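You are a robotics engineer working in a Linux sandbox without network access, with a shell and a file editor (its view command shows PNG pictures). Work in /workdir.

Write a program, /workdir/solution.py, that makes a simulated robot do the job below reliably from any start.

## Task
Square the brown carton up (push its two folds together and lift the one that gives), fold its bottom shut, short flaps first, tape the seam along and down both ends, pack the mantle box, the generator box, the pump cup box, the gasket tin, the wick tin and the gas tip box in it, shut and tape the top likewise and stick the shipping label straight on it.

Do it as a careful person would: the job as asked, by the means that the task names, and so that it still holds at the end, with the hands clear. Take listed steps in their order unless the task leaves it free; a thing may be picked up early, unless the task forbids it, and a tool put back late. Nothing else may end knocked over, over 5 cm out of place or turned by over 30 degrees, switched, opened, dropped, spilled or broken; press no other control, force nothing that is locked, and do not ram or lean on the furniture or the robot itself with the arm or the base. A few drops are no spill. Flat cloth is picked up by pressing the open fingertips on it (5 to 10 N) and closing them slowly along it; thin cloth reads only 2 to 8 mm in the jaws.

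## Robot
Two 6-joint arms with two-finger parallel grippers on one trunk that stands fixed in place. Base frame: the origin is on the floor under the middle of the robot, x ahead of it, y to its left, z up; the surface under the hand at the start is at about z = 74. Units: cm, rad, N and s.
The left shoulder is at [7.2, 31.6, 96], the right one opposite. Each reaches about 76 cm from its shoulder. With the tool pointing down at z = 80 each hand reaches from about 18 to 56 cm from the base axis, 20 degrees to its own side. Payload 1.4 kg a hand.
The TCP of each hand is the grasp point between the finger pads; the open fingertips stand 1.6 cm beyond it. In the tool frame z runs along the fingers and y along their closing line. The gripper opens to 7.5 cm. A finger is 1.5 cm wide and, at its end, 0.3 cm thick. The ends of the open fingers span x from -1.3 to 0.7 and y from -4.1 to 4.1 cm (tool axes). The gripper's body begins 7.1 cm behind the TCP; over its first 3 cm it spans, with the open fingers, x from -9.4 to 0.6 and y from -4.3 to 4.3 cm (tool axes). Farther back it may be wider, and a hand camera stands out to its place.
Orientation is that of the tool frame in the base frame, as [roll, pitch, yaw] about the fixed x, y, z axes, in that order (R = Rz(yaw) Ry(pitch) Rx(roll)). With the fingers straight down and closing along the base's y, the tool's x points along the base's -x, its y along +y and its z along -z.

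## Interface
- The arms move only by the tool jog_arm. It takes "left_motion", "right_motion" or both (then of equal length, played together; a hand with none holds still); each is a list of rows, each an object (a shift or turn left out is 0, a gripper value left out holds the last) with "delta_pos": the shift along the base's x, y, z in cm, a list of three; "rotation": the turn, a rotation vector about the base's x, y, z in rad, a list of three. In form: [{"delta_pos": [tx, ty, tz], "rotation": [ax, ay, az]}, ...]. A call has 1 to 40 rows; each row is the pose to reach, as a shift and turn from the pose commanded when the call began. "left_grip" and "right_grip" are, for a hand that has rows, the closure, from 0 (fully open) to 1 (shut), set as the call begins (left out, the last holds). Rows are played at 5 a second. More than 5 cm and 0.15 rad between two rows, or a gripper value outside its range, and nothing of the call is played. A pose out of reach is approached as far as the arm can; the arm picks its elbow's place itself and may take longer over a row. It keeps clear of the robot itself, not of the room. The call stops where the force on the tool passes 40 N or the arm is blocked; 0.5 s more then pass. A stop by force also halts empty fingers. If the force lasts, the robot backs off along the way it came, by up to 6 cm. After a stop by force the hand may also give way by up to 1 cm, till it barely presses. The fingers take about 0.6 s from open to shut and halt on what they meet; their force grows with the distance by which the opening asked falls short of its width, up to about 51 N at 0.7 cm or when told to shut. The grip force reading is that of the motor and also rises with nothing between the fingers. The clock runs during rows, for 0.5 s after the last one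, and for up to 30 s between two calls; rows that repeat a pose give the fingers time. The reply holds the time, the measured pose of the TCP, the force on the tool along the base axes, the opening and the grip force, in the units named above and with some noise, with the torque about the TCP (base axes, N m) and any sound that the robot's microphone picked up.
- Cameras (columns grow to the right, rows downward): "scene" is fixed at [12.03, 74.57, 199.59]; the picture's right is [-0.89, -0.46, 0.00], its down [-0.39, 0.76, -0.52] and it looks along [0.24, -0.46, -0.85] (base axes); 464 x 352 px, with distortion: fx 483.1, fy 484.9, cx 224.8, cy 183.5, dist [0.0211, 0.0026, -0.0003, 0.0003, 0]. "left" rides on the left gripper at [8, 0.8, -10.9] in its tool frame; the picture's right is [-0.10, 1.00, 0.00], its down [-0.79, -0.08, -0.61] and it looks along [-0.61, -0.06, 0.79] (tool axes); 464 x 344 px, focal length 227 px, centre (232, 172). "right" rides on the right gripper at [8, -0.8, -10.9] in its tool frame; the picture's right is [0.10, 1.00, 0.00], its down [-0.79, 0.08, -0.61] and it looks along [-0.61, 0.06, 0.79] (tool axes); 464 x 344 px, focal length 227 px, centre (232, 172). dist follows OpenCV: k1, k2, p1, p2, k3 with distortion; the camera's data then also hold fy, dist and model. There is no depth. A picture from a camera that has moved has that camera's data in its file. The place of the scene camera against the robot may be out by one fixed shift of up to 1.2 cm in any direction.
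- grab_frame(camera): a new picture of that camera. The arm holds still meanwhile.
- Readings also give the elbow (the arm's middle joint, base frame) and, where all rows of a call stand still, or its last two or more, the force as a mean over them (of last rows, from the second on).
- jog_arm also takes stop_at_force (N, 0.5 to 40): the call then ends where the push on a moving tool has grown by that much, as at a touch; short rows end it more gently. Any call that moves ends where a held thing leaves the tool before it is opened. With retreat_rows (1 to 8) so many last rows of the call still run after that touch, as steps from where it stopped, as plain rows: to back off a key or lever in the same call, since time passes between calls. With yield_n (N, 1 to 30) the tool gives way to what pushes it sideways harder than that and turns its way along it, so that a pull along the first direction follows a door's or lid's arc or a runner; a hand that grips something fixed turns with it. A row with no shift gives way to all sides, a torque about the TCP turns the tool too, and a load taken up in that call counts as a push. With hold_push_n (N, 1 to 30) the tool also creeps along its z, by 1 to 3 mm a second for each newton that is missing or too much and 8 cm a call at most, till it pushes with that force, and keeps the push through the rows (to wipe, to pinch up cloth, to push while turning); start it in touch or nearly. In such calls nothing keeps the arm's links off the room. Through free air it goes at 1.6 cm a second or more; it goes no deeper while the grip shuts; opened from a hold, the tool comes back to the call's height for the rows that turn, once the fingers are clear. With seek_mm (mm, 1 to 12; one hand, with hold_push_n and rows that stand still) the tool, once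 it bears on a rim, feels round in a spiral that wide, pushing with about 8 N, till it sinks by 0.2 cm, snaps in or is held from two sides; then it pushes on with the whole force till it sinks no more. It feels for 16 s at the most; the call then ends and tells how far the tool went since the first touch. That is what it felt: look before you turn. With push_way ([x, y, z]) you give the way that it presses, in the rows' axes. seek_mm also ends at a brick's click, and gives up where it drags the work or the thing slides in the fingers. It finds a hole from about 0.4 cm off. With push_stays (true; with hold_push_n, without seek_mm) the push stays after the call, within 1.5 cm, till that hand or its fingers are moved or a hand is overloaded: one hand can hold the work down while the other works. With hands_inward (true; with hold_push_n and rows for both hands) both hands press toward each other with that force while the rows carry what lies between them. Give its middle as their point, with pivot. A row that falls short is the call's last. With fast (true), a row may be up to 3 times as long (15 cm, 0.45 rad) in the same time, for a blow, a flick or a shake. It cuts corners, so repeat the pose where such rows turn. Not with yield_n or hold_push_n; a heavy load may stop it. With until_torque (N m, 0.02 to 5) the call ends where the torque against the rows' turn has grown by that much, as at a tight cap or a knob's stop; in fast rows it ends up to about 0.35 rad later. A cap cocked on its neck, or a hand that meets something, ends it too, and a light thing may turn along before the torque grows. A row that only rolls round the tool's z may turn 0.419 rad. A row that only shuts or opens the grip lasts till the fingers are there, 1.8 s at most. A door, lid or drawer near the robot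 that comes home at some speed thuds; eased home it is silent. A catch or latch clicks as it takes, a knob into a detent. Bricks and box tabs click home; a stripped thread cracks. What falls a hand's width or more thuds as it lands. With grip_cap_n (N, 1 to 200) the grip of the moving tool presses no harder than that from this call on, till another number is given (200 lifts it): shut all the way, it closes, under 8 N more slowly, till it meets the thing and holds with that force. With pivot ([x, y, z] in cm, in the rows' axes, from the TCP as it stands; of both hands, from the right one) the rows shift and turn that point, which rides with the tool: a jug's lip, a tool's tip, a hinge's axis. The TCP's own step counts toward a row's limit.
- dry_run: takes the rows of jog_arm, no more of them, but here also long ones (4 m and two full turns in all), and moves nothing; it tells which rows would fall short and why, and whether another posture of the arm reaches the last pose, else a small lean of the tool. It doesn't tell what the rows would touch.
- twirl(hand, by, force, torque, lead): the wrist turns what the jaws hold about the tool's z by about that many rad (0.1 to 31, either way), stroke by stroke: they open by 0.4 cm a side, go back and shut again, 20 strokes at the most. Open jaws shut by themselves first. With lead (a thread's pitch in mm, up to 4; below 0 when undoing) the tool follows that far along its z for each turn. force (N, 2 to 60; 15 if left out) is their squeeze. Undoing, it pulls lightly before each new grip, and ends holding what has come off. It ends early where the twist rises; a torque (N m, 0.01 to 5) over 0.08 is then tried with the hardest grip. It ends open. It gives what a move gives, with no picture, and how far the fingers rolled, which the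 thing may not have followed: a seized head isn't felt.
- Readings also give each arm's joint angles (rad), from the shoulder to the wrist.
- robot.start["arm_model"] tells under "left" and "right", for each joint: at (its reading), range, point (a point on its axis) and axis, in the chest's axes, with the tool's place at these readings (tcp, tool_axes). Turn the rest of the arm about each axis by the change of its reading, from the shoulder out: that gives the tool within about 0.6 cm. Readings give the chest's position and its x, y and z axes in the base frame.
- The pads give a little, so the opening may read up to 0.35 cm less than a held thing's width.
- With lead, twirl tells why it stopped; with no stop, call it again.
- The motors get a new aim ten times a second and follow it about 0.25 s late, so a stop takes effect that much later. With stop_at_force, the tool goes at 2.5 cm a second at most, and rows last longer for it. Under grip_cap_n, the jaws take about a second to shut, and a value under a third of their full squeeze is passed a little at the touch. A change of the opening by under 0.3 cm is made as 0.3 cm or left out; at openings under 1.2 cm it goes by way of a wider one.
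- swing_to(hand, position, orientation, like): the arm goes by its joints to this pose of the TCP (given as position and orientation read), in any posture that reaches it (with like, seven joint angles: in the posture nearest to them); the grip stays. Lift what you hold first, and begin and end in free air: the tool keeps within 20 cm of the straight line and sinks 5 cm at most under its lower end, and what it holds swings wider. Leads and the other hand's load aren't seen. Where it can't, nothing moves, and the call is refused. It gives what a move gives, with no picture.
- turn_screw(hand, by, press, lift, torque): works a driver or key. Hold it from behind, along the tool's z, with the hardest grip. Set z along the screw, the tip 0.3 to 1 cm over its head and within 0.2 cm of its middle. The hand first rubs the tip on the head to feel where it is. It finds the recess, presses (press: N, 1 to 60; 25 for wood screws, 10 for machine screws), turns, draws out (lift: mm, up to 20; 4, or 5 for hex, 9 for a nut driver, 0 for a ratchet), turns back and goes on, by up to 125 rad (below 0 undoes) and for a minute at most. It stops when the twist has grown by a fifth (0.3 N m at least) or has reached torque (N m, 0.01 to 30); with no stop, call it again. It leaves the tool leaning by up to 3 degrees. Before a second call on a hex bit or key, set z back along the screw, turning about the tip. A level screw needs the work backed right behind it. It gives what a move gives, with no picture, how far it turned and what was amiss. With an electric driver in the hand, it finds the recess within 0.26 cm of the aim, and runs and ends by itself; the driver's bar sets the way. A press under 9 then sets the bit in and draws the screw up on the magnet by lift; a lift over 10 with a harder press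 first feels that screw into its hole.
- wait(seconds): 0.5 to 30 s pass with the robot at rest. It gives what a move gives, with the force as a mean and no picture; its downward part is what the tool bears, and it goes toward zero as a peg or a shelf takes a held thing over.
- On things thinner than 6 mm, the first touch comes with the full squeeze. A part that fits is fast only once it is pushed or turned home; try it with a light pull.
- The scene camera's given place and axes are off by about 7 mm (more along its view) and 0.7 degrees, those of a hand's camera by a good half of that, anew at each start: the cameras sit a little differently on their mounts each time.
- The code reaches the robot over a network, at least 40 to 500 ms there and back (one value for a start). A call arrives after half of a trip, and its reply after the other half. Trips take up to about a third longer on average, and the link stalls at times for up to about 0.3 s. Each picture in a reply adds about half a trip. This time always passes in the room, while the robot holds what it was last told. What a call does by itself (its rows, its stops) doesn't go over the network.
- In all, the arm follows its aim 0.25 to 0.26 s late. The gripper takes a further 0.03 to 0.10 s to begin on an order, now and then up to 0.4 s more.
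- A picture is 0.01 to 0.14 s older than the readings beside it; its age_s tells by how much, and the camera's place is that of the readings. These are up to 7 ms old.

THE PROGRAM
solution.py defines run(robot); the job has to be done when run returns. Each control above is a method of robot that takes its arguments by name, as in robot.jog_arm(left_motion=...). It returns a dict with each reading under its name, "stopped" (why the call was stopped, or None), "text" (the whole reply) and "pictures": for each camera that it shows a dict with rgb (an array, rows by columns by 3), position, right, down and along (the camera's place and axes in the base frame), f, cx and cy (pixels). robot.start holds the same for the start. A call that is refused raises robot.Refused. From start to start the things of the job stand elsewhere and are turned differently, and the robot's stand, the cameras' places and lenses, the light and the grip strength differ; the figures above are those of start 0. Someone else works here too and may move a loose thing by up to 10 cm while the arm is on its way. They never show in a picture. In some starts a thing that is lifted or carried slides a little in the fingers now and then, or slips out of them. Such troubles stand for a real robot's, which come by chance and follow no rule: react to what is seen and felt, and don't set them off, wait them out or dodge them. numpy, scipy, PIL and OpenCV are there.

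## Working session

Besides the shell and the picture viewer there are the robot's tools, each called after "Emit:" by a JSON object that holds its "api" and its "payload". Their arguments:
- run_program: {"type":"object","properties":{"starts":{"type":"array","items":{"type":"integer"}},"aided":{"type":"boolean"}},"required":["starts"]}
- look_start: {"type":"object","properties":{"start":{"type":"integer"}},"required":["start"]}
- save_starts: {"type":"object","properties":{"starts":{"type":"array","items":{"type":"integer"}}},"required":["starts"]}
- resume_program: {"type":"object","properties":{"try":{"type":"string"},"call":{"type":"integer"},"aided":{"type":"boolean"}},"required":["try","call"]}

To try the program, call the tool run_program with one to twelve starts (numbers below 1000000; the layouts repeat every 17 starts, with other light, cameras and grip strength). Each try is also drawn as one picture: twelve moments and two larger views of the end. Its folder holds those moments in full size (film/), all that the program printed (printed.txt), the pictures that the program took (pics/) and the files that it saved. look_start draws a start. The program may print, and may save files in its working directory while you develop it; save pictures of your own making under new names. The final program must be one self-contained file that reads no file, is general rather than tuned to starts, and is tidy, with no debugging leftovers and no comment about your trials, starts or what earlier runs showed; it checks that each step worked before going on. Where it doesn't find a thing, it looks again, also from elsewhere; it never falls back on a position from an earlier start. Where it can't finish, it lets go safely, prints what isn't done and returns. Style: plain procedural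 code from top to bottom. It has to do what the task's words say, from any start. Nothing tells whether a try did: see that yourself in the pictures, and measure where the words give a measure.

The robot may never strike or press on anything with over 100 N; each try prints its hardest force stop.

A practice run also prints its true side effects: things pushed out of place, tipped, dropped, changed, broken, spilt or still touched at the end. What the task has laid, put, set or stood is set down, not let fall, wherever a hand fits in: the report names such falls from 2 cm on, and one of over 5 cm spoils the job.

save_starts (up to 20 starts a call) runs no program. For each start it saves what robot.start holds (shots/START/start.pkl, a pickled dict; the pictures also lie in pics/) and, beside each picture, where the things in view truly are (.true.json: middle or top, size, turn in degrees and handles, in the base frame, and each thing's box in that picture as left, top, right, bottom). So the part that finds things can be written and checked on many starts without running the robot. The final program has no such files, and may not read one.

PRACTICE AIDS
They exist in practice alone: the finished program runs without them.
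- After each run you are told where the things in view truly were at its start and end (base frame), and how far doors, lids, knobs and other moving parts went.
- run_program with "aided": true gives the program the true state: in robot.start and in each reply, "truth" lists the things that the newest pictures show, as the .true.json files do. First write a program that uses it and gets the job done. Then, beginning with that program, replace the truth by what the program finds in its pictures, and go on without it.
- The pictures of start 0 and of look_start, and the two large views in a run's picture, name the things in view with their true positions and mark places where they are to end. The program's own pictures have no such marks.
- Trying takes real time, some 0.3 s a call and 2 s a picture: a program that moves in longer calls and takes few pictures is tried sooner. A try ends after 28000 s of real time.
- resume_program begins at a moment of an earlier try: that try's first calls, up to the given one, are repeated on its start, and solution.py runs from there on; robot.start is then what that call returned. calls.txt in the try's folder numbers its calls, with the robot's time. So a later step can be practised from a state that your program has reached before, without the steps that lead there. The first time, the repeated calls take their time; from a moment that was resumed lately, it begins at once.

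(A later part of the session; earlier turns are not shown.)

```bash
cd /workdir && cat job.py
```

```text
PS=-12
def flapframe(u,n,b):
    b,ps=np.radians([b,PS]); d=n*np.cos(b)-Z*np.sin(b)
    return tool(d*np.cos(ps)+u*np.sin(ps),u)
def hook():
    c,u,n=flat(); S.W.update(c=c,u=u,n=n)
    P=tool(-Z+.5*n+.75*u,-n)
    def ap(z): return c+9*u+1.5*n+Z*z-1.5*P[:,2]
    R=flapframe(u,n,30)
    def at(nn,z,w=7.5,R=R): return c+14*u+nn*n+Z*z-1.6*R[:,2]+(w/2+.3)*R[:,1]*np.sign(R[2,1])-.5*R[:,0]
    path({'left':[(ap(14)-10*u,P),(ap(3.5),P)],'right':[(at(-12,12)+6*u,R),(at(-14,3),R)]},tag='#',grip={'left':1,'right':0})
    path({'left':[(ap(.5),P),(ap(.5),P,-12*Z)]},step=.4,tag='#')
    zr=touch('right',at(-14,0),R)-at(0,0)[2]
    path({'right':[(at(-14,zr),R),(at(-11,zr),R)]},step=.4,tag='#')
    n0=(pose('right')[0]-at(0,0))@n
    go('right',at(n0+.1,zr+1.4),R,1*n+1*Z,step=.4,tag='#')
    go('right',at(n0+3,zr+.9),R,4*n+1*Z,step=.4,tag='#')
    n1=(pose('right')[0]-at(0,0))@n
    print('zr %.1f n0 %.1f n1 %.1f'%(zr,n0,n1))
    go('right',at(n1,zr+.7),R,step=.4,tag='#')
    path({'left':[(ap(.5),P),(ap(4),P),(ap(10)-12*u,P)]},step=2,tag='#')
    R2=flapframe(u,n,27)
    go('right',at(n1+1.2,zr+7.5,.4,R2),R2,step=1,grip=1,hold=4)
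def square():
    u,n=S.W['u'],S.W['n']; gu,gn=13.5,-12
    far=(pose('right')[0]-gu*u+23.8*n)*[1,1,0]+74*Z
    def at(h,t,push=0,back=0,up=0):
        pit=np.interp(t,[60,100],[15,0]); T=turn(-u,pit); N,M=T@n,T@Z
        a=u*math.cos(math.radians(t))+M*math.sin(math.radians(t))
        fold=far-12.9*N+(np.interp(t,[35,90],[0,13])-11.2)*u+.35*M
        G=fold+15*a+(gu-4)*u+gn*N+np.interp(t,[0,30],[1.8,1])*M; C=fold-2*N
        F=unit(G-C)*push
        if h=='right': return G,flapframe(u,n,np.interp(t,[0,30],[27,20])+pit-15+np.interp(t,[100,130],[0,8])),-F-np.interp(t,[75,100],[0,6])*Z
        R=tool(-Z+.4*n+np.interp(t,[40,100],[.05,.8])*u,-n)
        tip=C-(.4+back)*u; tip=tip+R[:,2]*(tip[2]-74.8)/-R[2,2]
        return tip-1.5*R[:,2]+up*Z,R,F
    path({'left':[at('left',2,0,4,9),at('left',2,0,3)]},tag='#',step=1.5)
    go('left',*at('left',2,0,-.5),step=.6,tag='#')
    both([lambda h:at(h,2,12)],step=.6,tag='#')
    for t,f in ((20,14),(40,13),(60,8),(80,4),(100,2)):
        both([lambda h:at(h,t,f)],step=.8,tag='#')
        if t in (40,60): see()
    both([lambda h:at(h,118,0,5,2),lambda h:at(h,134,0,10,3)],step=.7,tag='#'); see()
    p,R,_=S.aim['left']
    path({'right':[at('right',110),at('right',90)[:2]],'left':[(p+10*Z-4*u,R),(vec(35,25,102),R)]},step=1.2,tag='#')
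def stand():
    u,n=S.W['u'],S.W['n']; C=S.W['C']=vec(47,-5,74)
    p,R=S.aim['right'][:2]
    Rg=np.array([u,n,Z])@flapframe(u,n,0)
    def at(pitch,yaw): return turn(Z,-yaw)@turn(Y,pitch)@np.array([-Y,X,Z]).T@Rg
    end=C+vec(1.5,-8.6,24.7)
    path({'right':[(p+5*Z,at(30,0)),(vec(38,(p[1]+end[1])/2,103),at(60,0)),(end+vec(-6,0,4),at(80,45)),(end+vec(-3,0,2),at(96,90))]},step=1.5,ang=.07,tag='#')
    go('right',end,turn(Y,-6)@at(96,90),step=.5,hold=2);see()
def true_up():
    B=pose('right')[0]*[1,1,0]+vec(-1.5,.7,96.5)
    L=tool(vec(.15,-.4,-1),Y)
    def at(t,gap=0): return B-11*X+11*(turn(Z,t)@X)+(.6+gap)*X-1.5*L[:,2],L
    path({'left':[(at(74,3)[0]+vec(0,2,4.5),L),at(74,3)]},tag='#',step=1.5)
    go('left',*at(108),step=.6,tag='#',hold=2);see()
    go('left',*at(85,2),step=.8,tag='#')
    p,R=S.aim['right'][:2]
    go('right',p,R,grip=.7,hold=2,tag='#')
    path({'right':[(p+vec(-1.5,-1.5,5),tool(vec(.5,.3,-1),R[:,0]))],'left':[(at(85,2)[0]+vec(-2,6,6),tool(vec(.3,-.4,-1),Y))]},tag='#');see()
TOP=(vec(46,-4,79.2),turn(Z,0)@X,turn(Z,0)@Y)
def rim(z,guess=(vec(47,-5,86.7),X,Y)):
    dz=S.W.get('dz',0)
    if dz: guess=TAPE2 if guess is GUESS else TOP
    C,f,w=(frame(guess) if not dz else guess if FAKE else upright(guess[0])); C=C.copy(); C[2]=z+dz
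    return C,f,w
def arc(H,o,a,rho,off=0):
    r=math.radians(a)
    return H+rho*(Z*math.cos(r)-o*math.sin(r))+off*(o*math.cos(r)+Z*math.sin(r))
def tilted(d,deg): return d*math.sin(math.radians(deg))-Z*math.cos(math.radians(deg))
def show(a,h):
    if not FAKE: print(a,fm(effort(h),0),fm(pose(h)[0]-S.aim[h][0]),end='');see()
def brace(h,H,o,gap=0,up=0):
    """fingertips against the wall under the crease H, whose outward normal is o"""
    w=np.cross(Z,o); side=w*np.sign(w[1])*SIDE[h] if abs(o[0])>.7 else -X
    if o[0]>.7:
        p=H+(.9+gap)*o+1*side+(up-1.8)*Z; return p,lean(h,p,tool(.25*o-.75*side-Z,side))
    R=tool(-1.1*o-.2*side-Z,side) if o[0]<-.7 else tool(-(1.2 if "dz" in S.W else 1.5)*o-Z,-Z)
    p=H+(.5+gap)*o+(up-1)*Z-1.5*R[:,2]
    return p,lean(h,p,R)
def push(h,H,o,a,gap=0,k=1,wide=1):
    R=tool(tilted(-o,np.interp(a,[40,90,125],[50,35,15])),o)
    if wide>1: R=tool(R[:,2]+.35*X,o)
    F=-k*wide*(np.interp(a,[0,15,30,60,90],[0,6.5,6,2.5,0])*o+np.interp(a,[0,15,50,90,110,125],[0,3,3.5,4,4.5,5])*Z)
    return arc(H,o,a,np.interp(a,[20,70],[6 if wide==1 else 4.7,5.2]),.6+gap)-1.5*R[:,2],R,F
def park(C,hs=SIDE):
    P={h:C*[1,1,0]+vec(-3,19*SIDE[h],103+S.W.get('dz',0)*.6) for h in hs}
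    path({h:[(P[h],lean(h,P[h],tool(vec(.4,-.5*SIDE[h],-1),SIDE[h]*Y)))] for h in hs},tag='#',step=3,ang=.12)
def far_flap():
    C,f,w=rim(91.8); H=C+11*f
    def at(a,gap=0,k=1):
        z=unit(np.interp(a,[0,40,90],[.35,.35,.4])*w-Z+np.interp(a,[0,40,90],[.95,.9,.25])*f); R=tool(z,-w)
        up=R[:,1]*np.sign(R[2,1]); V=k*np.interp(a,[0,10,30,60,90,110],[7,8,6,5,6,9])
        return (arc(H,f,a,7.5)+z+.4*up if a<=40 else arc(H,f,a,5,.5)-1.5*z)+gap*Z,R,-V*Z
    path({'left':[brace('left',C-11*f,-f,3,10),brace('left',C-11*f,-f,2.5)]},tag='#')
    path({'right':[at(0,3,0)],'left':[brace('left',C-11*f,-f,0)]},grip={'right':1,'left':1},tag='#')
    path({'right':[at(0,0,0),at(0)]},step=.6,tag='#')
    for a in (30,60,90,125):
        if not path({'right':[at(b) for b in (a-20,a-10,a)]},step=.6,tag='#',hold=2): break
        show(a,'right')
    path({'right':[at(100,0,.4),at(90,0,0),at(80,4,0),at(60,10,0)],'left':[brace('left',C-11*f,-f,g,u) for g,u in ((1,0),(2,0),(4,5),(4,11))]},step=1.5,tag='#')
    park(C)
def fold(h,b,C,o,half,top,wide):
    """hand h folds the flap on the side o while hand b braces the opposite wall"""
    H,B=C+half*o,C-half*o; dz=S.W.get('dz',0)
    over=lambda p,R,*F:(p*[1,1,0]+(103+dz)*Z,lean(h,p*[1,1,0]+(103+dz)*Z,R))
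    path({h:[over(*push(h,H,o,0,4,0,wide)),push(h,H,o,0,3,0,wide)],b:[brace(b,B,-o,2.5,11),brace(b,B,-o,2.5)]},grip={h:.3 if wide==1 else 1,b:1 if wide==1 else .2},tag='#',step=2)
    path({b:[brace(b,B,-o)],h:[push(h,H,o,0,0,0,wide)]},step=.6,tag='#')
    last=0
    for a in top:
        L=[push(h,H,o,c,wide=wide) for c in np.linspace(last,a,4)[1:]]; last=a
        if not path({h:L,b:[brace(b,B,-o)+(-.8*o*(l[2]@o),) for l in L]},step=.6,tag='#',hold=2): break
        show(a,h)
    path({h:[push(h,H,o,75,0,0,wide),push(h,H,o,50,2,0,wide),over(*push(h,H,o,20,3,0,wide))],b:[brace(b,B,-o,1),brace(b,B,-o,2.5,2),brace(b,B,-o,2.5,11)]},step=1.5,tag='#')
    park(C)
def near_flap():
    C,f,w=rim(91.8)
    fold('right','left',C,-f,11,(15,30,60,90),1)
def crimp(sg):
    C,f,w=rim(91.8); o=sg*f; H=C+11*o-3.6*w
    def at(d,x):
        p=H-x*o-d*Z; R=lean('right',p+1.6*Z,tool(-Z-.06*w,-w),.08); return p-1.6*R[:,2],R
    path({'right':[at(-10,1.1),at(-5,1.1)]},grip={'right':.3},tag='#')
    for d,x,wd in ((-1.2,1.1,5.25),(-1.2,.9,6.4),(2.2,.9,6.4),(2.2,.9,4.4),(4.7,1,4.4),(4.7,.7,2.0),(2,1.2,4.6)):
        go('right',*at(d,x),-2.5*Z*(wd!=4.6),step=.6,tag='#',grip=1-wd/7.5,hold=3)
        if wd<4.5: show(wd,'right')
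    path({'right':[at(-3,1.2),at(-10,1.2)]},step=1,tag='#');see()
def crimps(): crimp(-1);crimp(1);park(vec(45,-5,0))
def front_flap():
    C,f,w=rim(92.1)
    fold('left','right',C,w,7.5,(15,30,60,102),1.5)
def back_flap():
    C,f,w=rim(92.1)
    fold('right','left',C,-w,7.5,(15,30,60,102),1.5);see()
GUESS=(vec(42,-7.8,86.7),turn(Z,2)@X,turn(Z,2)@Y)
SIG=35
def slide():
    if not FAKE: see(); assert all(S.truth.get('brown carton %s bottom flap'%k,{'now':50})['now']>35 for k in ('front','back'))
    C,f,w=frame((vec(47.5,-7,86.7),turn(Z,12)@X,turn(Z,12)@Y)); C[2]=91; C2=vec(41,-7.8,91); w2=turn(Z,2)@Y
    def at(C,w,gap=0,up=0,F=0): return lambda h:brace(h,C+7.6*SIDE[h]*w,SIDE[h]*w,gap,up)+(-F*SIDE[h]*w,)
    both([at(C,w,4,9),at(C,w,2.5)],tag='#',grip={'left':0,'right':0},step=2)
    both([at(C,w),at(C,w,F=3),at(C2,w2,F=3)],step=.6,ang=.04,tag='#',hold=2)
    C3,f3,w3=frame(GUESS); C2+=(GUESS[0]-C3)*[1,1,0]
    both([at(C2,w2,F=3)],step=.6,ang=.04,tag='#',hold=2)
    both([at(C2,w2),at(C2,w2,2),at(C2,w2,5,9)],step=1,tag='#');park(C2);see()
def gunat(roller,d,lam,F=0*X):
    L=[ongun(*gunpose(roller,turn(Z,a)@d,lam),SIG,18.7) for a in range(-10,11)]
    return L[np.argmax([min(ik('right',*l)[1],.18)-.001*abs(i-10) for i,l in enumerate(L)])]+(F,)
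def roller():
    p,R=pose('right'); return p+R@S.W['load_right'][2]
def take_gun():
    for k in range(3):
        if FAKE: r,f,t=vec(67.6,-29.2,78.1),X,Y
        else:
            go('right',vec(44,-28,96),tool(vec(.35,0,-1),-X),tag='#',grip=0); see('right'); r,f,t=gun()
        S.W['gun']=(r,f,t); p,R=ongun(r,f,t,SIG,18.7)
        path({'right':[(p-12*R[:,2]+6*Z,R),(p-5*R[:,2],R)]},tag='#',grip={'right':.2},grip_cap_n=200)
        go('right',p,R,step=.6,hold=2,tag='#'); grip('right',1,hold=5)
        S.W['load_right']=(5,R.T@(r-14*f+4*t-p),R.T@(r-p))
        for z in (3,11):
            ok=go('right',p+z*Z,R,step=.8,hold=2);see()
            if not ok: break
        if ok: return
        S.W['load_right']=(0,0*X,0*X); S.W['carry_right']=0
    raise RuntimeError('no gun')
def hold(C,f,w,up=0,V=0,y=0):
    d=unit(f-.25*w); R=tool(tilted(d,38+1.5*up),-d); return C-2*f+y*w+(up-.06*V)*Z-1.6*R[:,2],R,-V*Z
def anchor(C,f,w,up=0,V=0,y=5.8):
    d=unit(.45*f-w); R=tool(tilted(d,42),-f-.45*w); return C+2*f+y*w+(up-.08*V)*Z-1.6*R[:,2],R,-V*Z
def press_flaps():
    C,f,w=rim(92.4,GUESS)
    path({'left':[hold(C,f,w,10),hold(C,f,w,5.5)]},grip={'left':0},tag='#')
    path({'left':[hold(C,f,w,3,1),hold(C,f,w,1.2,6)]},step=.5,tag='#');see()
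    go('left',*hold(C,f,w,1.2,7),grip=.6,hold=4,tag='#');see()
    go('left',*hold(C,f,w,0,13),hold=1);see()
def gun_up():
    C,f,w=rim(92.4,GUESS); S.W['box']=C,f,w; d=-f
    p,R=S.aim['right'][:2]
    L=jointwise('right',(p+vec(-4,0,8),turn(Y,-12)@R),gunat(C+16*f-19*w+6*Z,turn(Z,-12)@d,55),gunat(C+15*f-10*w+2*Z,turn(Z,-7)@d,28),gunat(C+14.5*f-2*Z,d,18),n=6)
    if FAKE: print('CLOSE',*[fm(p+R@S.W['load_right'][2],0) for p,R in L])
    path({'right':L},step=2,hold=2);see()
def troller():
    o=S.truth['red tape gun']; c=np.array(o['centre']); v=np.array(o['handles'][0])-c
    s=turn(Z,o['yaw'])@-Y; s=turn(np.cross(Z,s),o['tilt']-90)@s; v=unit(v-s*(v@s)); f=turn(s,-13.8)@-v; t=np.cross(s,f)
    return c+14.15*f-5.05*t,f,t
def st(tag,*L,pic=None):
    C,f,w=S.W['box']; d=-f; M=np.array([f,w,Z])
    path({'right':[gunat(C+x*f+z*Z,d,l,H*f-V*Z) for x,z,l,H,V in L]},step=.5,ang=.05,tag='#',hold=2)
    if FAKE: return
    snap('scene'); T=S.truth
    if pic: save(pic,'right'); T=dict(T,**S.truth); S.truth=T
    r,n,t=troller(); print(tag,'read',fm(M@(roller()-C)),'true',fm(M@(r-C)),'lam %.0f'%np.degrees(np.arcsin(n@f)),fm(effort('right'),0),end='');carton()
def tape1():
    st('near',(13.5,-5,9,0,0))
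    st('wall',(12.55,-5,9,0,0),(12.55,-5,9,-4,0))
    st('up',(12.55,-3,11,-4,0))
    st('up',(12.55,-1,15,-4,0))
    st('up',(12.55,0,15,-2,0),(12,1.8,15,-1.5,0))
    st('dn',(9,1.8,15,0,0),(9,1.2,15,0,3),(9,1,15,0,9))
def tape2():
    C,f,w=S.W['box']
    path({'left':[hold(C,f,w,-.4),hold(C-2*f,f,w,2,0,1),hold(C-2*f,f,w,3,0,10),anchor(C,f,w,2.5,0,9),anchor(C,f,w,1.5)]},step=1.5,tag='#');see()
    path({'left':[anchor(C,f,w),anchor(C,f,w,0,11)]},step=.5,tag='#',grip={'left':1});see()
    st('top',(3,1,25,-1,9),(-3,1,35,-1,9))
    st('top',(-10,1.2,48,0,7))
    st('top',(-10.2,1.2,50,0,0),(-12.3,.5,52,0,0),(-12.8,-1.9,52,0,0))
    st('wall',(-12,-2.2,52,0,0),(-12,-2.2,52,4,0))
    st('wall',(-12,-2.2,52,7,0))
    st('wall',(-12,-3.5,52,7,0))
    st('wall',(-12,-5,52,7,0))
    for l in (44,36,28): st('cut',(-12,-5,l,6,0))
    st('off',(-12,-5,28,0,0),(-16,-5.4,22,0,0))
def put_gun():
    C,f,w=S.W['box']; d=-f; r,gf,gt=S.W['gun']; p,R=ongun(r,gf,gt,SIG,18.7)
    path({'left':[anchor(C,f,w),anchor(C,f,w,4,0,10),anchor(C,f,w,8,0,22)]},step=2,tag='#')
    L=jointwise('right',gunat(C-15*f+2*Z,d,30)[:2],gunat(C-8*f+5*Z,d,40)[:2],gunat(C+10*f-8*w+7*Z,d,60)[:2],(p+vec(-4,0,19),turn(Y,-12)@R),(p+8*Z,R),n=6)
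    if FAKE: print('CLOSE',*[fm(p+R@S.W['load_right'][2],0) for p,R in L])
    path({'right':L},step=2.5,hold=2,tag='#');trim('right');see()
    go('right',p+.3*Z,R,step=.6,tag='#'); S.W['load_right']=(0,0*X,0*X)
    go('right',p,R,hold=8,tag='#'); grip('right',.3)
    path({'right':[(p-6*R[:,2],R),(p-12*R[:,2]+8*Z,R)]},tag='#');see()
LOOK=max((look('left',vec(53,-8,88),vec(x,y,z),vec(*u)) for x in (58,61) for y in (6,10,14) for z in (92,96,100) for u in ((1,0,0),(0,0,1),(1,0,1),(0,1,0),(-1,0,0),(1,0,-1))),key=lambda l:ik('left',*l)[1]-(l[0][2]<95))
def inspect():
    C,f,w=S.W['box']
    go('right',*look('right',C-11*f-3*Z,C+vec(-24,-12,6),-Z),tag='#',grip=0); save('e1','right')
    go('right',vec(36,-26,100),tool(vec(.4,.3,-1),-Y),tag='#')
    p,R=vec(50,8,100),tool(vec(.5,-.6,-.8),vec(1,.8,0))
    for k in (1,2):
        go('left',*LOOK,tag='#',grip=0)
    save('e2','left')
def shift(C,w,C2,w2):
    def at(C,w,gap=0,up=0,F=0): return lambda h:brace(h,C+7.6*SIDE[h]*w,SIDE[h]*w,gap,up)+(-F*SIDE[h]*w,)
    both([at(C,w,4,9),at(C,w,2.5)],tag='#',grip={'left':0,'right':0},step=2)
    both([at(C,w),at(C,w,F=3),at(C2,w2,F=3)],step=.6,ang=.04,tag='#',hold=2)
    both([at(C2,w2),at(C2,w2,3)],step=1,tag='#')
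def clamp(h,G,roll,gap=0,F=0):
    o=SIDE[h]*Y; z=unit(-o+.24*X-.165*Z)
    return G+(8.0+gap)*o-1.5*z,tool(z,turn(Y,roll)@X),-F*o
def flip1():
    C,f,w=frame(GUESS); C[2]=90; y=0
    shift(C,w,vec(C[0],y,90),Y)
    C,f,w=frame((vec(42.3,0,86.6),X,Y)); G=vec(C[0]-6.5,C[1],87.4)
    both([lambda h:clamp(h,G+2*Z,25,4),lambda h:clamp(h,G,20,2.5)],grip={'left':1,'right':1},tag='#',step=2,ang=.1)
    both([lambda h:clamp(h,G,20),lambda h:clamp(h,G,20,0,5)],step=.6,tag='#',hold=2)
    for x,z,r in ((37,92,40),(39,97,75),(42,97,105),(47,95,110),(51,91.2,112)):
        both([lambda h:clamp(h,vec(x,y,z),r,0,5)],step=.7,ang=.05,tag='#',hold=1);bx()
    G=vec(51,y,91.2)
    both([lambda h:clamp(h,G,112),lambda h:clamp(h,G,112,3),lambda h:clamp(h,G+6*Z,112,8)],step=1,tag='#');park(vec(40,y,0))
PACK=vec(42,4,74)
def flip2():
    C,M=bx((vec(49,1,85.35),turn(Y,90))); f,w=unit(M[:,2]*[1,1,0]),unit(M[:,1]*[1,1,0])
    P=C*[1,1,0]-10.4*f+7.67*w+85.6*Z; R=turn(w,-82)@tool(-Z,-f)
    path({'right':[(vec(30,-28,102),tool(vec(.3,0,-1),-X))],'left':[(P-5.5*f+9*Z+w,turn(w,18)@R)]},tag='#',grip={'left':.45})
    path({'left':[(P-4.8*f+.7*Z,R),(P,R)]},step=1,tag='#',hold=2); grip('left',1,hold=5)
    E=PACK+vec(0,7.67,15.8)
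    def at(p,th): return p,turn(Y,-th)@tool(-Z,-X)
    path({'left':[(P+3*Z,R),at(vec(39,9.5,92),55),at(vec(40.5,10.5,94),25),at(E+2.5*Z,-3)]},step=1,ang=.05,tag='#',hold=1);bx()
    go('left',*at(E-.5*Z,-7),step=.5,hold=1);bx(); grip('left',.6)
    go('left',*at(E+7*Z,15),tag='#');bx()
ITEMS={'mantle box':(7,5,3),'generator box':(9,2.6,2.4),'gasket tin':(5,5,2.4),'pump cup box':(5,4,2.8),'wick tin':(4.2,4.2,3.2),'gas tip box':(4.2,3.6,2.6)}
def upright(guess):
    C,M=bx((guess,np.eye(3))); f=unit(M[:,0]*[1,1,0])*np.sign(M[0,0]); return C*[1,1,0],f,np.cross(Z,f)
def grasp(name,c,yaw,least=0,off=0):
    best=[]
    for a0 in range(0,360,15 if 'tin' in name else 90 if ITEMS[name][0]<4.5 else 180):
        e=turn(Z,yaw+a0)@X; p=vec(c[0],c[1],77.8)+off*e
        for dy in (0,-9,9,-18,18):
            for side in (0,-8,8):
                a=turn(Z,dy)@e; w=np.cross(Z,a)
                for pit in range(least,46,3):
                    R=turn(w,-pit)@turn(a,side)@tool(-Z,-a); q=p+(1-math.cos(math.radians(pit)))*-1.6*Z
                    if min(ik('left',q+k*Z,R)[1] for k in (0,3))>.07:
                        best.append((pit+2*abs(side)+.9*abs(dy)+3*(a0%180>0 and 'box' in name)+2*abs(ik('left',q,R)[0][5]),pit,side,dy,q,R)); break
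    return min(best,key=lambda b:b[0])[1:]
def down(p,f,least=0,want=.07):
    for a in range(least,45):
        R=turn(np.cross(Z,f),-a)@tool(-Z,-f)
        if ik('left',p,R)[1]>want: break
    return p,R
def pack():
    C,f,w=upright(vec(42.8,3.2,0))
    if FAKE: import lay; S.truth=lay.load(1)
    T=dict(S.truth); need=lambda n:grasp(n,T[n]['centre'],T[n]['yaw'])[0]
    a,b,c=sorted(('gasket tin','pump cup box','gas tip box'),key=need)
    if ITEMS[a][1]<ITEMS[b][1]: a,b=b,a
    plan=[('wick tin',-3,5.9,78.4,24,0),(c,3,5.9,78.4,24,0),('generator box',-2.6,.2,78.3,0,2.6),('mantle box',3,.2,78.3,0,1.8),(b,-2.6,0,80.7,0,.6),(a,3,0,81.3,0,.8)]
    for name,y,x,z,pitch,off in plan:
        C,f,w=upright(vec(42.8,3.2,0))
        o=T[name]; *info,p,R=grasp(name,o['centre'],o['yaw'],pitch,off); inw=-outward('left',p); print(name,info)
        def above(k):
            q=p+k*Z+inw*max(0,k-3)*.6; return q,lean('left',q,R,.07)
        side=down(C+16*w+99*Z,f)
        path({'left':jointwise('left',side,above(12),above(4.5),n=3)},grip={'left':0},step=3,ang=.12,tag='#')
        go('left',p,R,step=.8,hold=2,tag='#'); grip('left',1,hold=8,grip_cap_n=12)
        at=lambda x,y,zz,pit=0:down(C+x*f+y*w+zz*Z,f,pit)
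        path({'left':[above(3),above(12)]+jointwise('left',above(12),side,at(-.5,0,97),n=3)[3:]+[at(-.5,0,90),at(-.5,0,83.5)]},step=2,ang=.1,tag='#')
        L=[at(1.3,y,83.5),at(1.3,y,max(80.5,z+1))]+([at(3,y,80,10)] if pitch else [])+[at(x,y,z+1,pitch)]
        path({'left':L},step=.7,ang=.05,tag='#'); go('left',*at(x,y,z,pitch),step=.4,hold=2)
        grip('left',1-min(7.5,S.r['left_gripper_width']+1.4)/7.5,hold=3)
        path({'left':[at(x,y,z+1.8,pitch),at(1.3,y,83.5),at(0,0,85),at(-.5,0,90),at(-.5,0,97)]},step=1.2,ang=.07,tag='#')
        if not FAKE:
            snap('left'); print([(n[:4],fm((np.array(S.truth[n]['centre'])-C)@np.array([f,w,Z]).T),S.truth[n]['tilt']) for n in ITEMS if n in S.truth and S.truth[n]['centre'][1]<15])
def peek():
    r=vec(54.4,-39.9,82.7)
    for k,frm in enumerate((r+vec(-17,0,10),r+vec(-12,12,3),r+vec(-10,0,20),r+vec(-20,4,0))):
        c=[look('right',r-3*X,frm,u) for u in (Z,-Z,X,-X,Y,-Y,X+Z,X-Z,-X-Z,Z-X)]
        c=[l for l in c if l[0][2]>87 and ik('right',*l)[1]>.03]
        if c: path({'right':jointwise('right',c[0])},grip={'right':0},tag='#',hold=2); FAKE or save('h%d'%k,'right')
    go('right',vec(30,-28,102),tool(vec(.3,0,-1),-X),tag='#')
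def carry():
    C,f,w=upright(vec(44.5,4,0)); S.W['dz']=-7.4
    at=lambda C,f,z:(C*[1,1,0]+7.67*np.cross(Z,f)+z*Z,turn(np.cross(Z,f),-18)@tool(-Z,-f))
    path({'left':[at(C-2*f,f,96)]},grip={'left':.4},tag='#',grip_cap_n=200); go('left',*at(C,f,90.3),step=1,tag='#',hold=2); grip('left',1,hold=5)
    go('left',*at(TOP[0],TOP[1],90.7),step=1,ang=.05,hold=2); upright(C); go('left',*at(TOP[0],TOP[1],90.3),tag='#'); grip('left',.6)
    p,R=at(TOP[0]-3*X,TOP[1],96); go('left',p,lean('left',p,R),tag='#'); park(TOP[0]); upright(C)
TAPE2=(vec(43,-6,79.2),turn(Z,8)@X,turn(Z,8)@Y)
def slide2():
    C,f,w=rim(91.8); d=max(0,(C-TAPE2[0])@f)
    path({'left':[brace('left',C+11*f,f,2.5,11),brace('left',C+11*f,f,2.5)]},grip={'left':1},tag='#')
    path({'left':[brace('left',C+11*f,f,-d-.5)]},step=.6,tag='#',hold=2)
    path({'left':[brace('left',C+11*f,f,2-d),brace('left',C+11*f,f,2-d,11)]},tag='#'); park(C)
    C,f,w=rim(91); shift(C,w,vec(C[0],TAPE2[0][1],C[2]),TAPE2[2]); park(C); rim(91)
def lab():
    if FAKE: return vec(54.4,-39.9,82.7),X
    snap('right'); T=S.truth; snap('scene'); o=dict(T,**S.truth)['shipping label']; print('   L',S.n,o['centre'],o['yaw'],o['tilt'],o['size'],o['foot_top_z'])
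    return np.array(o['centre']),turn(Z,o['yaw']+90)@X
def onlabel(E,f,pit=20,d=.4,up=0): 
    R=tool(tilted(f,90-pit),np.cross(f,Z)); return E+d*f+up*Z,R
def take_label():
    c,f=lab(); E=c-5.7*f
    path({'right':jointwise('right',onlabel(E,f,40,-7,10),onlabel(E,f,25,-4,.7),n=4)},grip={'right':.55},tag='#',hold=2); trim('right'); FAKE or save('h0','right')
    go('right',*onlabel(E,f,25,.8,0),step=.6,hold=2); grip('right',1,hold=5); lab()
    for k,(L,a) in enumerate(((2.4,25),(3.5,35),(5,45),(7,50),(9,50),(12,50))):
        r=math.radians(a); go('right',*onlabel(E,f,a+8,.8+L-L*math.cos(r),L*math.sin(r)),step=.4,hold=2); print(fm(effort('right'),0)); lab(); FAKE or save('h%d'%k,'right')
    go('right',*onlabel(E,f,30,-3,14),step=1,hold=2); lab()
def dab(C,f,w,x,y,up=0,V=0):
    d=unit(.3*f-w); R=tool(tilted(d,35),-Z); return C+x*f+y*w+up*Z-1.6*R[:,2],R,-V*Z
def stick():
    C,f,w=rim(91.9,GUESS); E=C-5.7*f+3.2*w
    def at(L,a,up=0): r=math.radians(a); return onlabel(E,f,max(22,a-10),.8+L-L*math.cos(r),L*math.sin(r)+up)
    path({'right':[at(11,35,7),at(11,35,2)],'left':[dab(C,f,w,5,16,10)[:2]]*2},tag='#',hold=2);lab()
    for L,a in ((11,35),(8,30),(5,25),(3,20)):
        go('right',*at(L,a),step=.5,tag='#',hold=2);lab()
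    path({'left':[dab(C,f,w,4,4.5,4),dab(C,f,w,4,3.2,1.5)]},tag='#',grip={'left':1})
    path({'left':[dab(C,f,w,4,3.2),dab(C,f,w,4,3.2,0,6)]},step=.5,hold=2);lab(); FAKE or save('h0','right')
    grip('right',.8);lab(); FAKE or save('h1','right')
    for k,d in enumerate((-1,-3,-7)):
        go('right',*onlabel(E,f,22,d,1.6),step=.5,hold=2);print(fm(effort('right'),0));lab(); FAKE or save('h%d'%(k+2),'right')
    go('right',*onlabel(E-14*w,f,40,-7,12),tag='#')
    for x in (2,0,-2,-4.5):
        path({'left':[dab(C,f,w,x+2,3.2,1),dab(C,f,w,x,3.2,1),dab(C,f,w,x,3.2),dab(C,f,w,x,3.2,0,5)]},step=.6,hold=1,tag='#');lab()
    path({'left':[dab(C,f,w,x,3.2),dab(C,f,w,x,8,10)]},step=1.5,tag='#');lab(); FAKE or save('h5','right')
def again(f):
    def g(): f()
    g.__name__=f.__name__+'2'; return g
STAGES=[hook,square,stand,true_up,far_flap,near_flap,crimps,front_flap,back_flap,slide,take_gun,press_flaps,gun_up,tape1,tape2,put_gun,flip1,flip2,carry]+[again(f) for f in (far_flap,near_flap,crimps,front_flap,back_flap)]+[slide2]+[again(f) for f in (take_gun,press_flaps,gun_up,tape1,tape2,put_gun)]+[take_label,stick]
```

```bash
cd /workdir && cat c5.py; echo ------; cat c4.py; echo -----
```

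```text
from c2 import *
T=[]
for s in (1,8,29):
    D,M=pickle.load(open('v/m%d.pkl'%s,'rb')); prep(D)
    for h in SIDE:
        V=[d for d in D if d['h']==h]; g=np.percentile([d['cam']['rgb'].max(2) for d in V],80,axis=0).astype(np.uint8)
        d=V[0]; print(s,h,d['cam']['f'],d['R'].T@(d['cam']['position']-d['p']),(d['R'].T@d['M']).T.ravel().round(3))
        T.append(cv2.resize(g[120:230,130:340],None,fx=2.2,fy=2.2,interpolation=cv2.INTER_CUBIC))
cv2.imwrite('v/m.png',np.vstack([np.hstack(T[0::2]),np.hstack(T[1::2])]))
------
from c3 import *
for s in (1,8,29):
    D,M=pickle.load(open('v/m%d.pkl'%s,'rb')); prep(D); x0,r=solve(D,M); M=M[abs(r)<3][::2]
    ua=np.array([D[i]['u'][k] for i,k in M[:,:2]]); ub=np.array([D[i]['u'][k] for i,k in M[:,2:]])
    H=np.array([int(d['h']=='right') for d in D]); F=np.array([d['cam']['f'] for d in D])
    def ray(u,i,y):
        y=y[H[i]]; v=(u-[231.5,171.5]-y[:,:2])/(F[i]*(1+y[:,2]))[:,None]; v=v*(1+y[:,3]*(v*v).sum(1))[:,None]; r=np.c_[v,np.ones(len(v))]; return r/np.linalg.norm(r,axis=1,keepdims=True)
    for mode in (0,1,2):
        def f(x):
            x=x.reshape(2,-1); P=[campose(d,y[:6]+(FLEX+y[12:18])*d['tau']+y[22:28]*np.tanh(d['tau']/.03),y[6:12]) for d in D for y in [x[int(d['h']=='right')]]]
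            return epi(D,M,P,ray(ua,M[:,0],x[:,18:22]),ray(ub,M[:,2],x[:,18:22]))
        sig=np.tile(np.r_[[.03]*6,[.3]*3,[.006]*3,np.array([.003,.003,.003,.02,.02,.02]),np.array([2,2,.01,.03])*(mode>0)+1e-7,[.01*(mode>1)+1e-7]*6],2)
        x,r=gn(f,np.c_[x0.reshape(2,-1),np.zeros((2,16))].ravel(),sig,(2,1.5,1,1,1,1))
        print(s,mode,'median %.3f'%np.median(abs(r)))
        for y in x.reshape(2,-1): print('   off',np.degrees(y[:6]),'mount',y[6:9],'flex',np.degrees(y[13:18]+FLEX[1:]),'lens',y[18:22]*[1,1,100,100],'play',np.degrees(y[23:]))
-----
```

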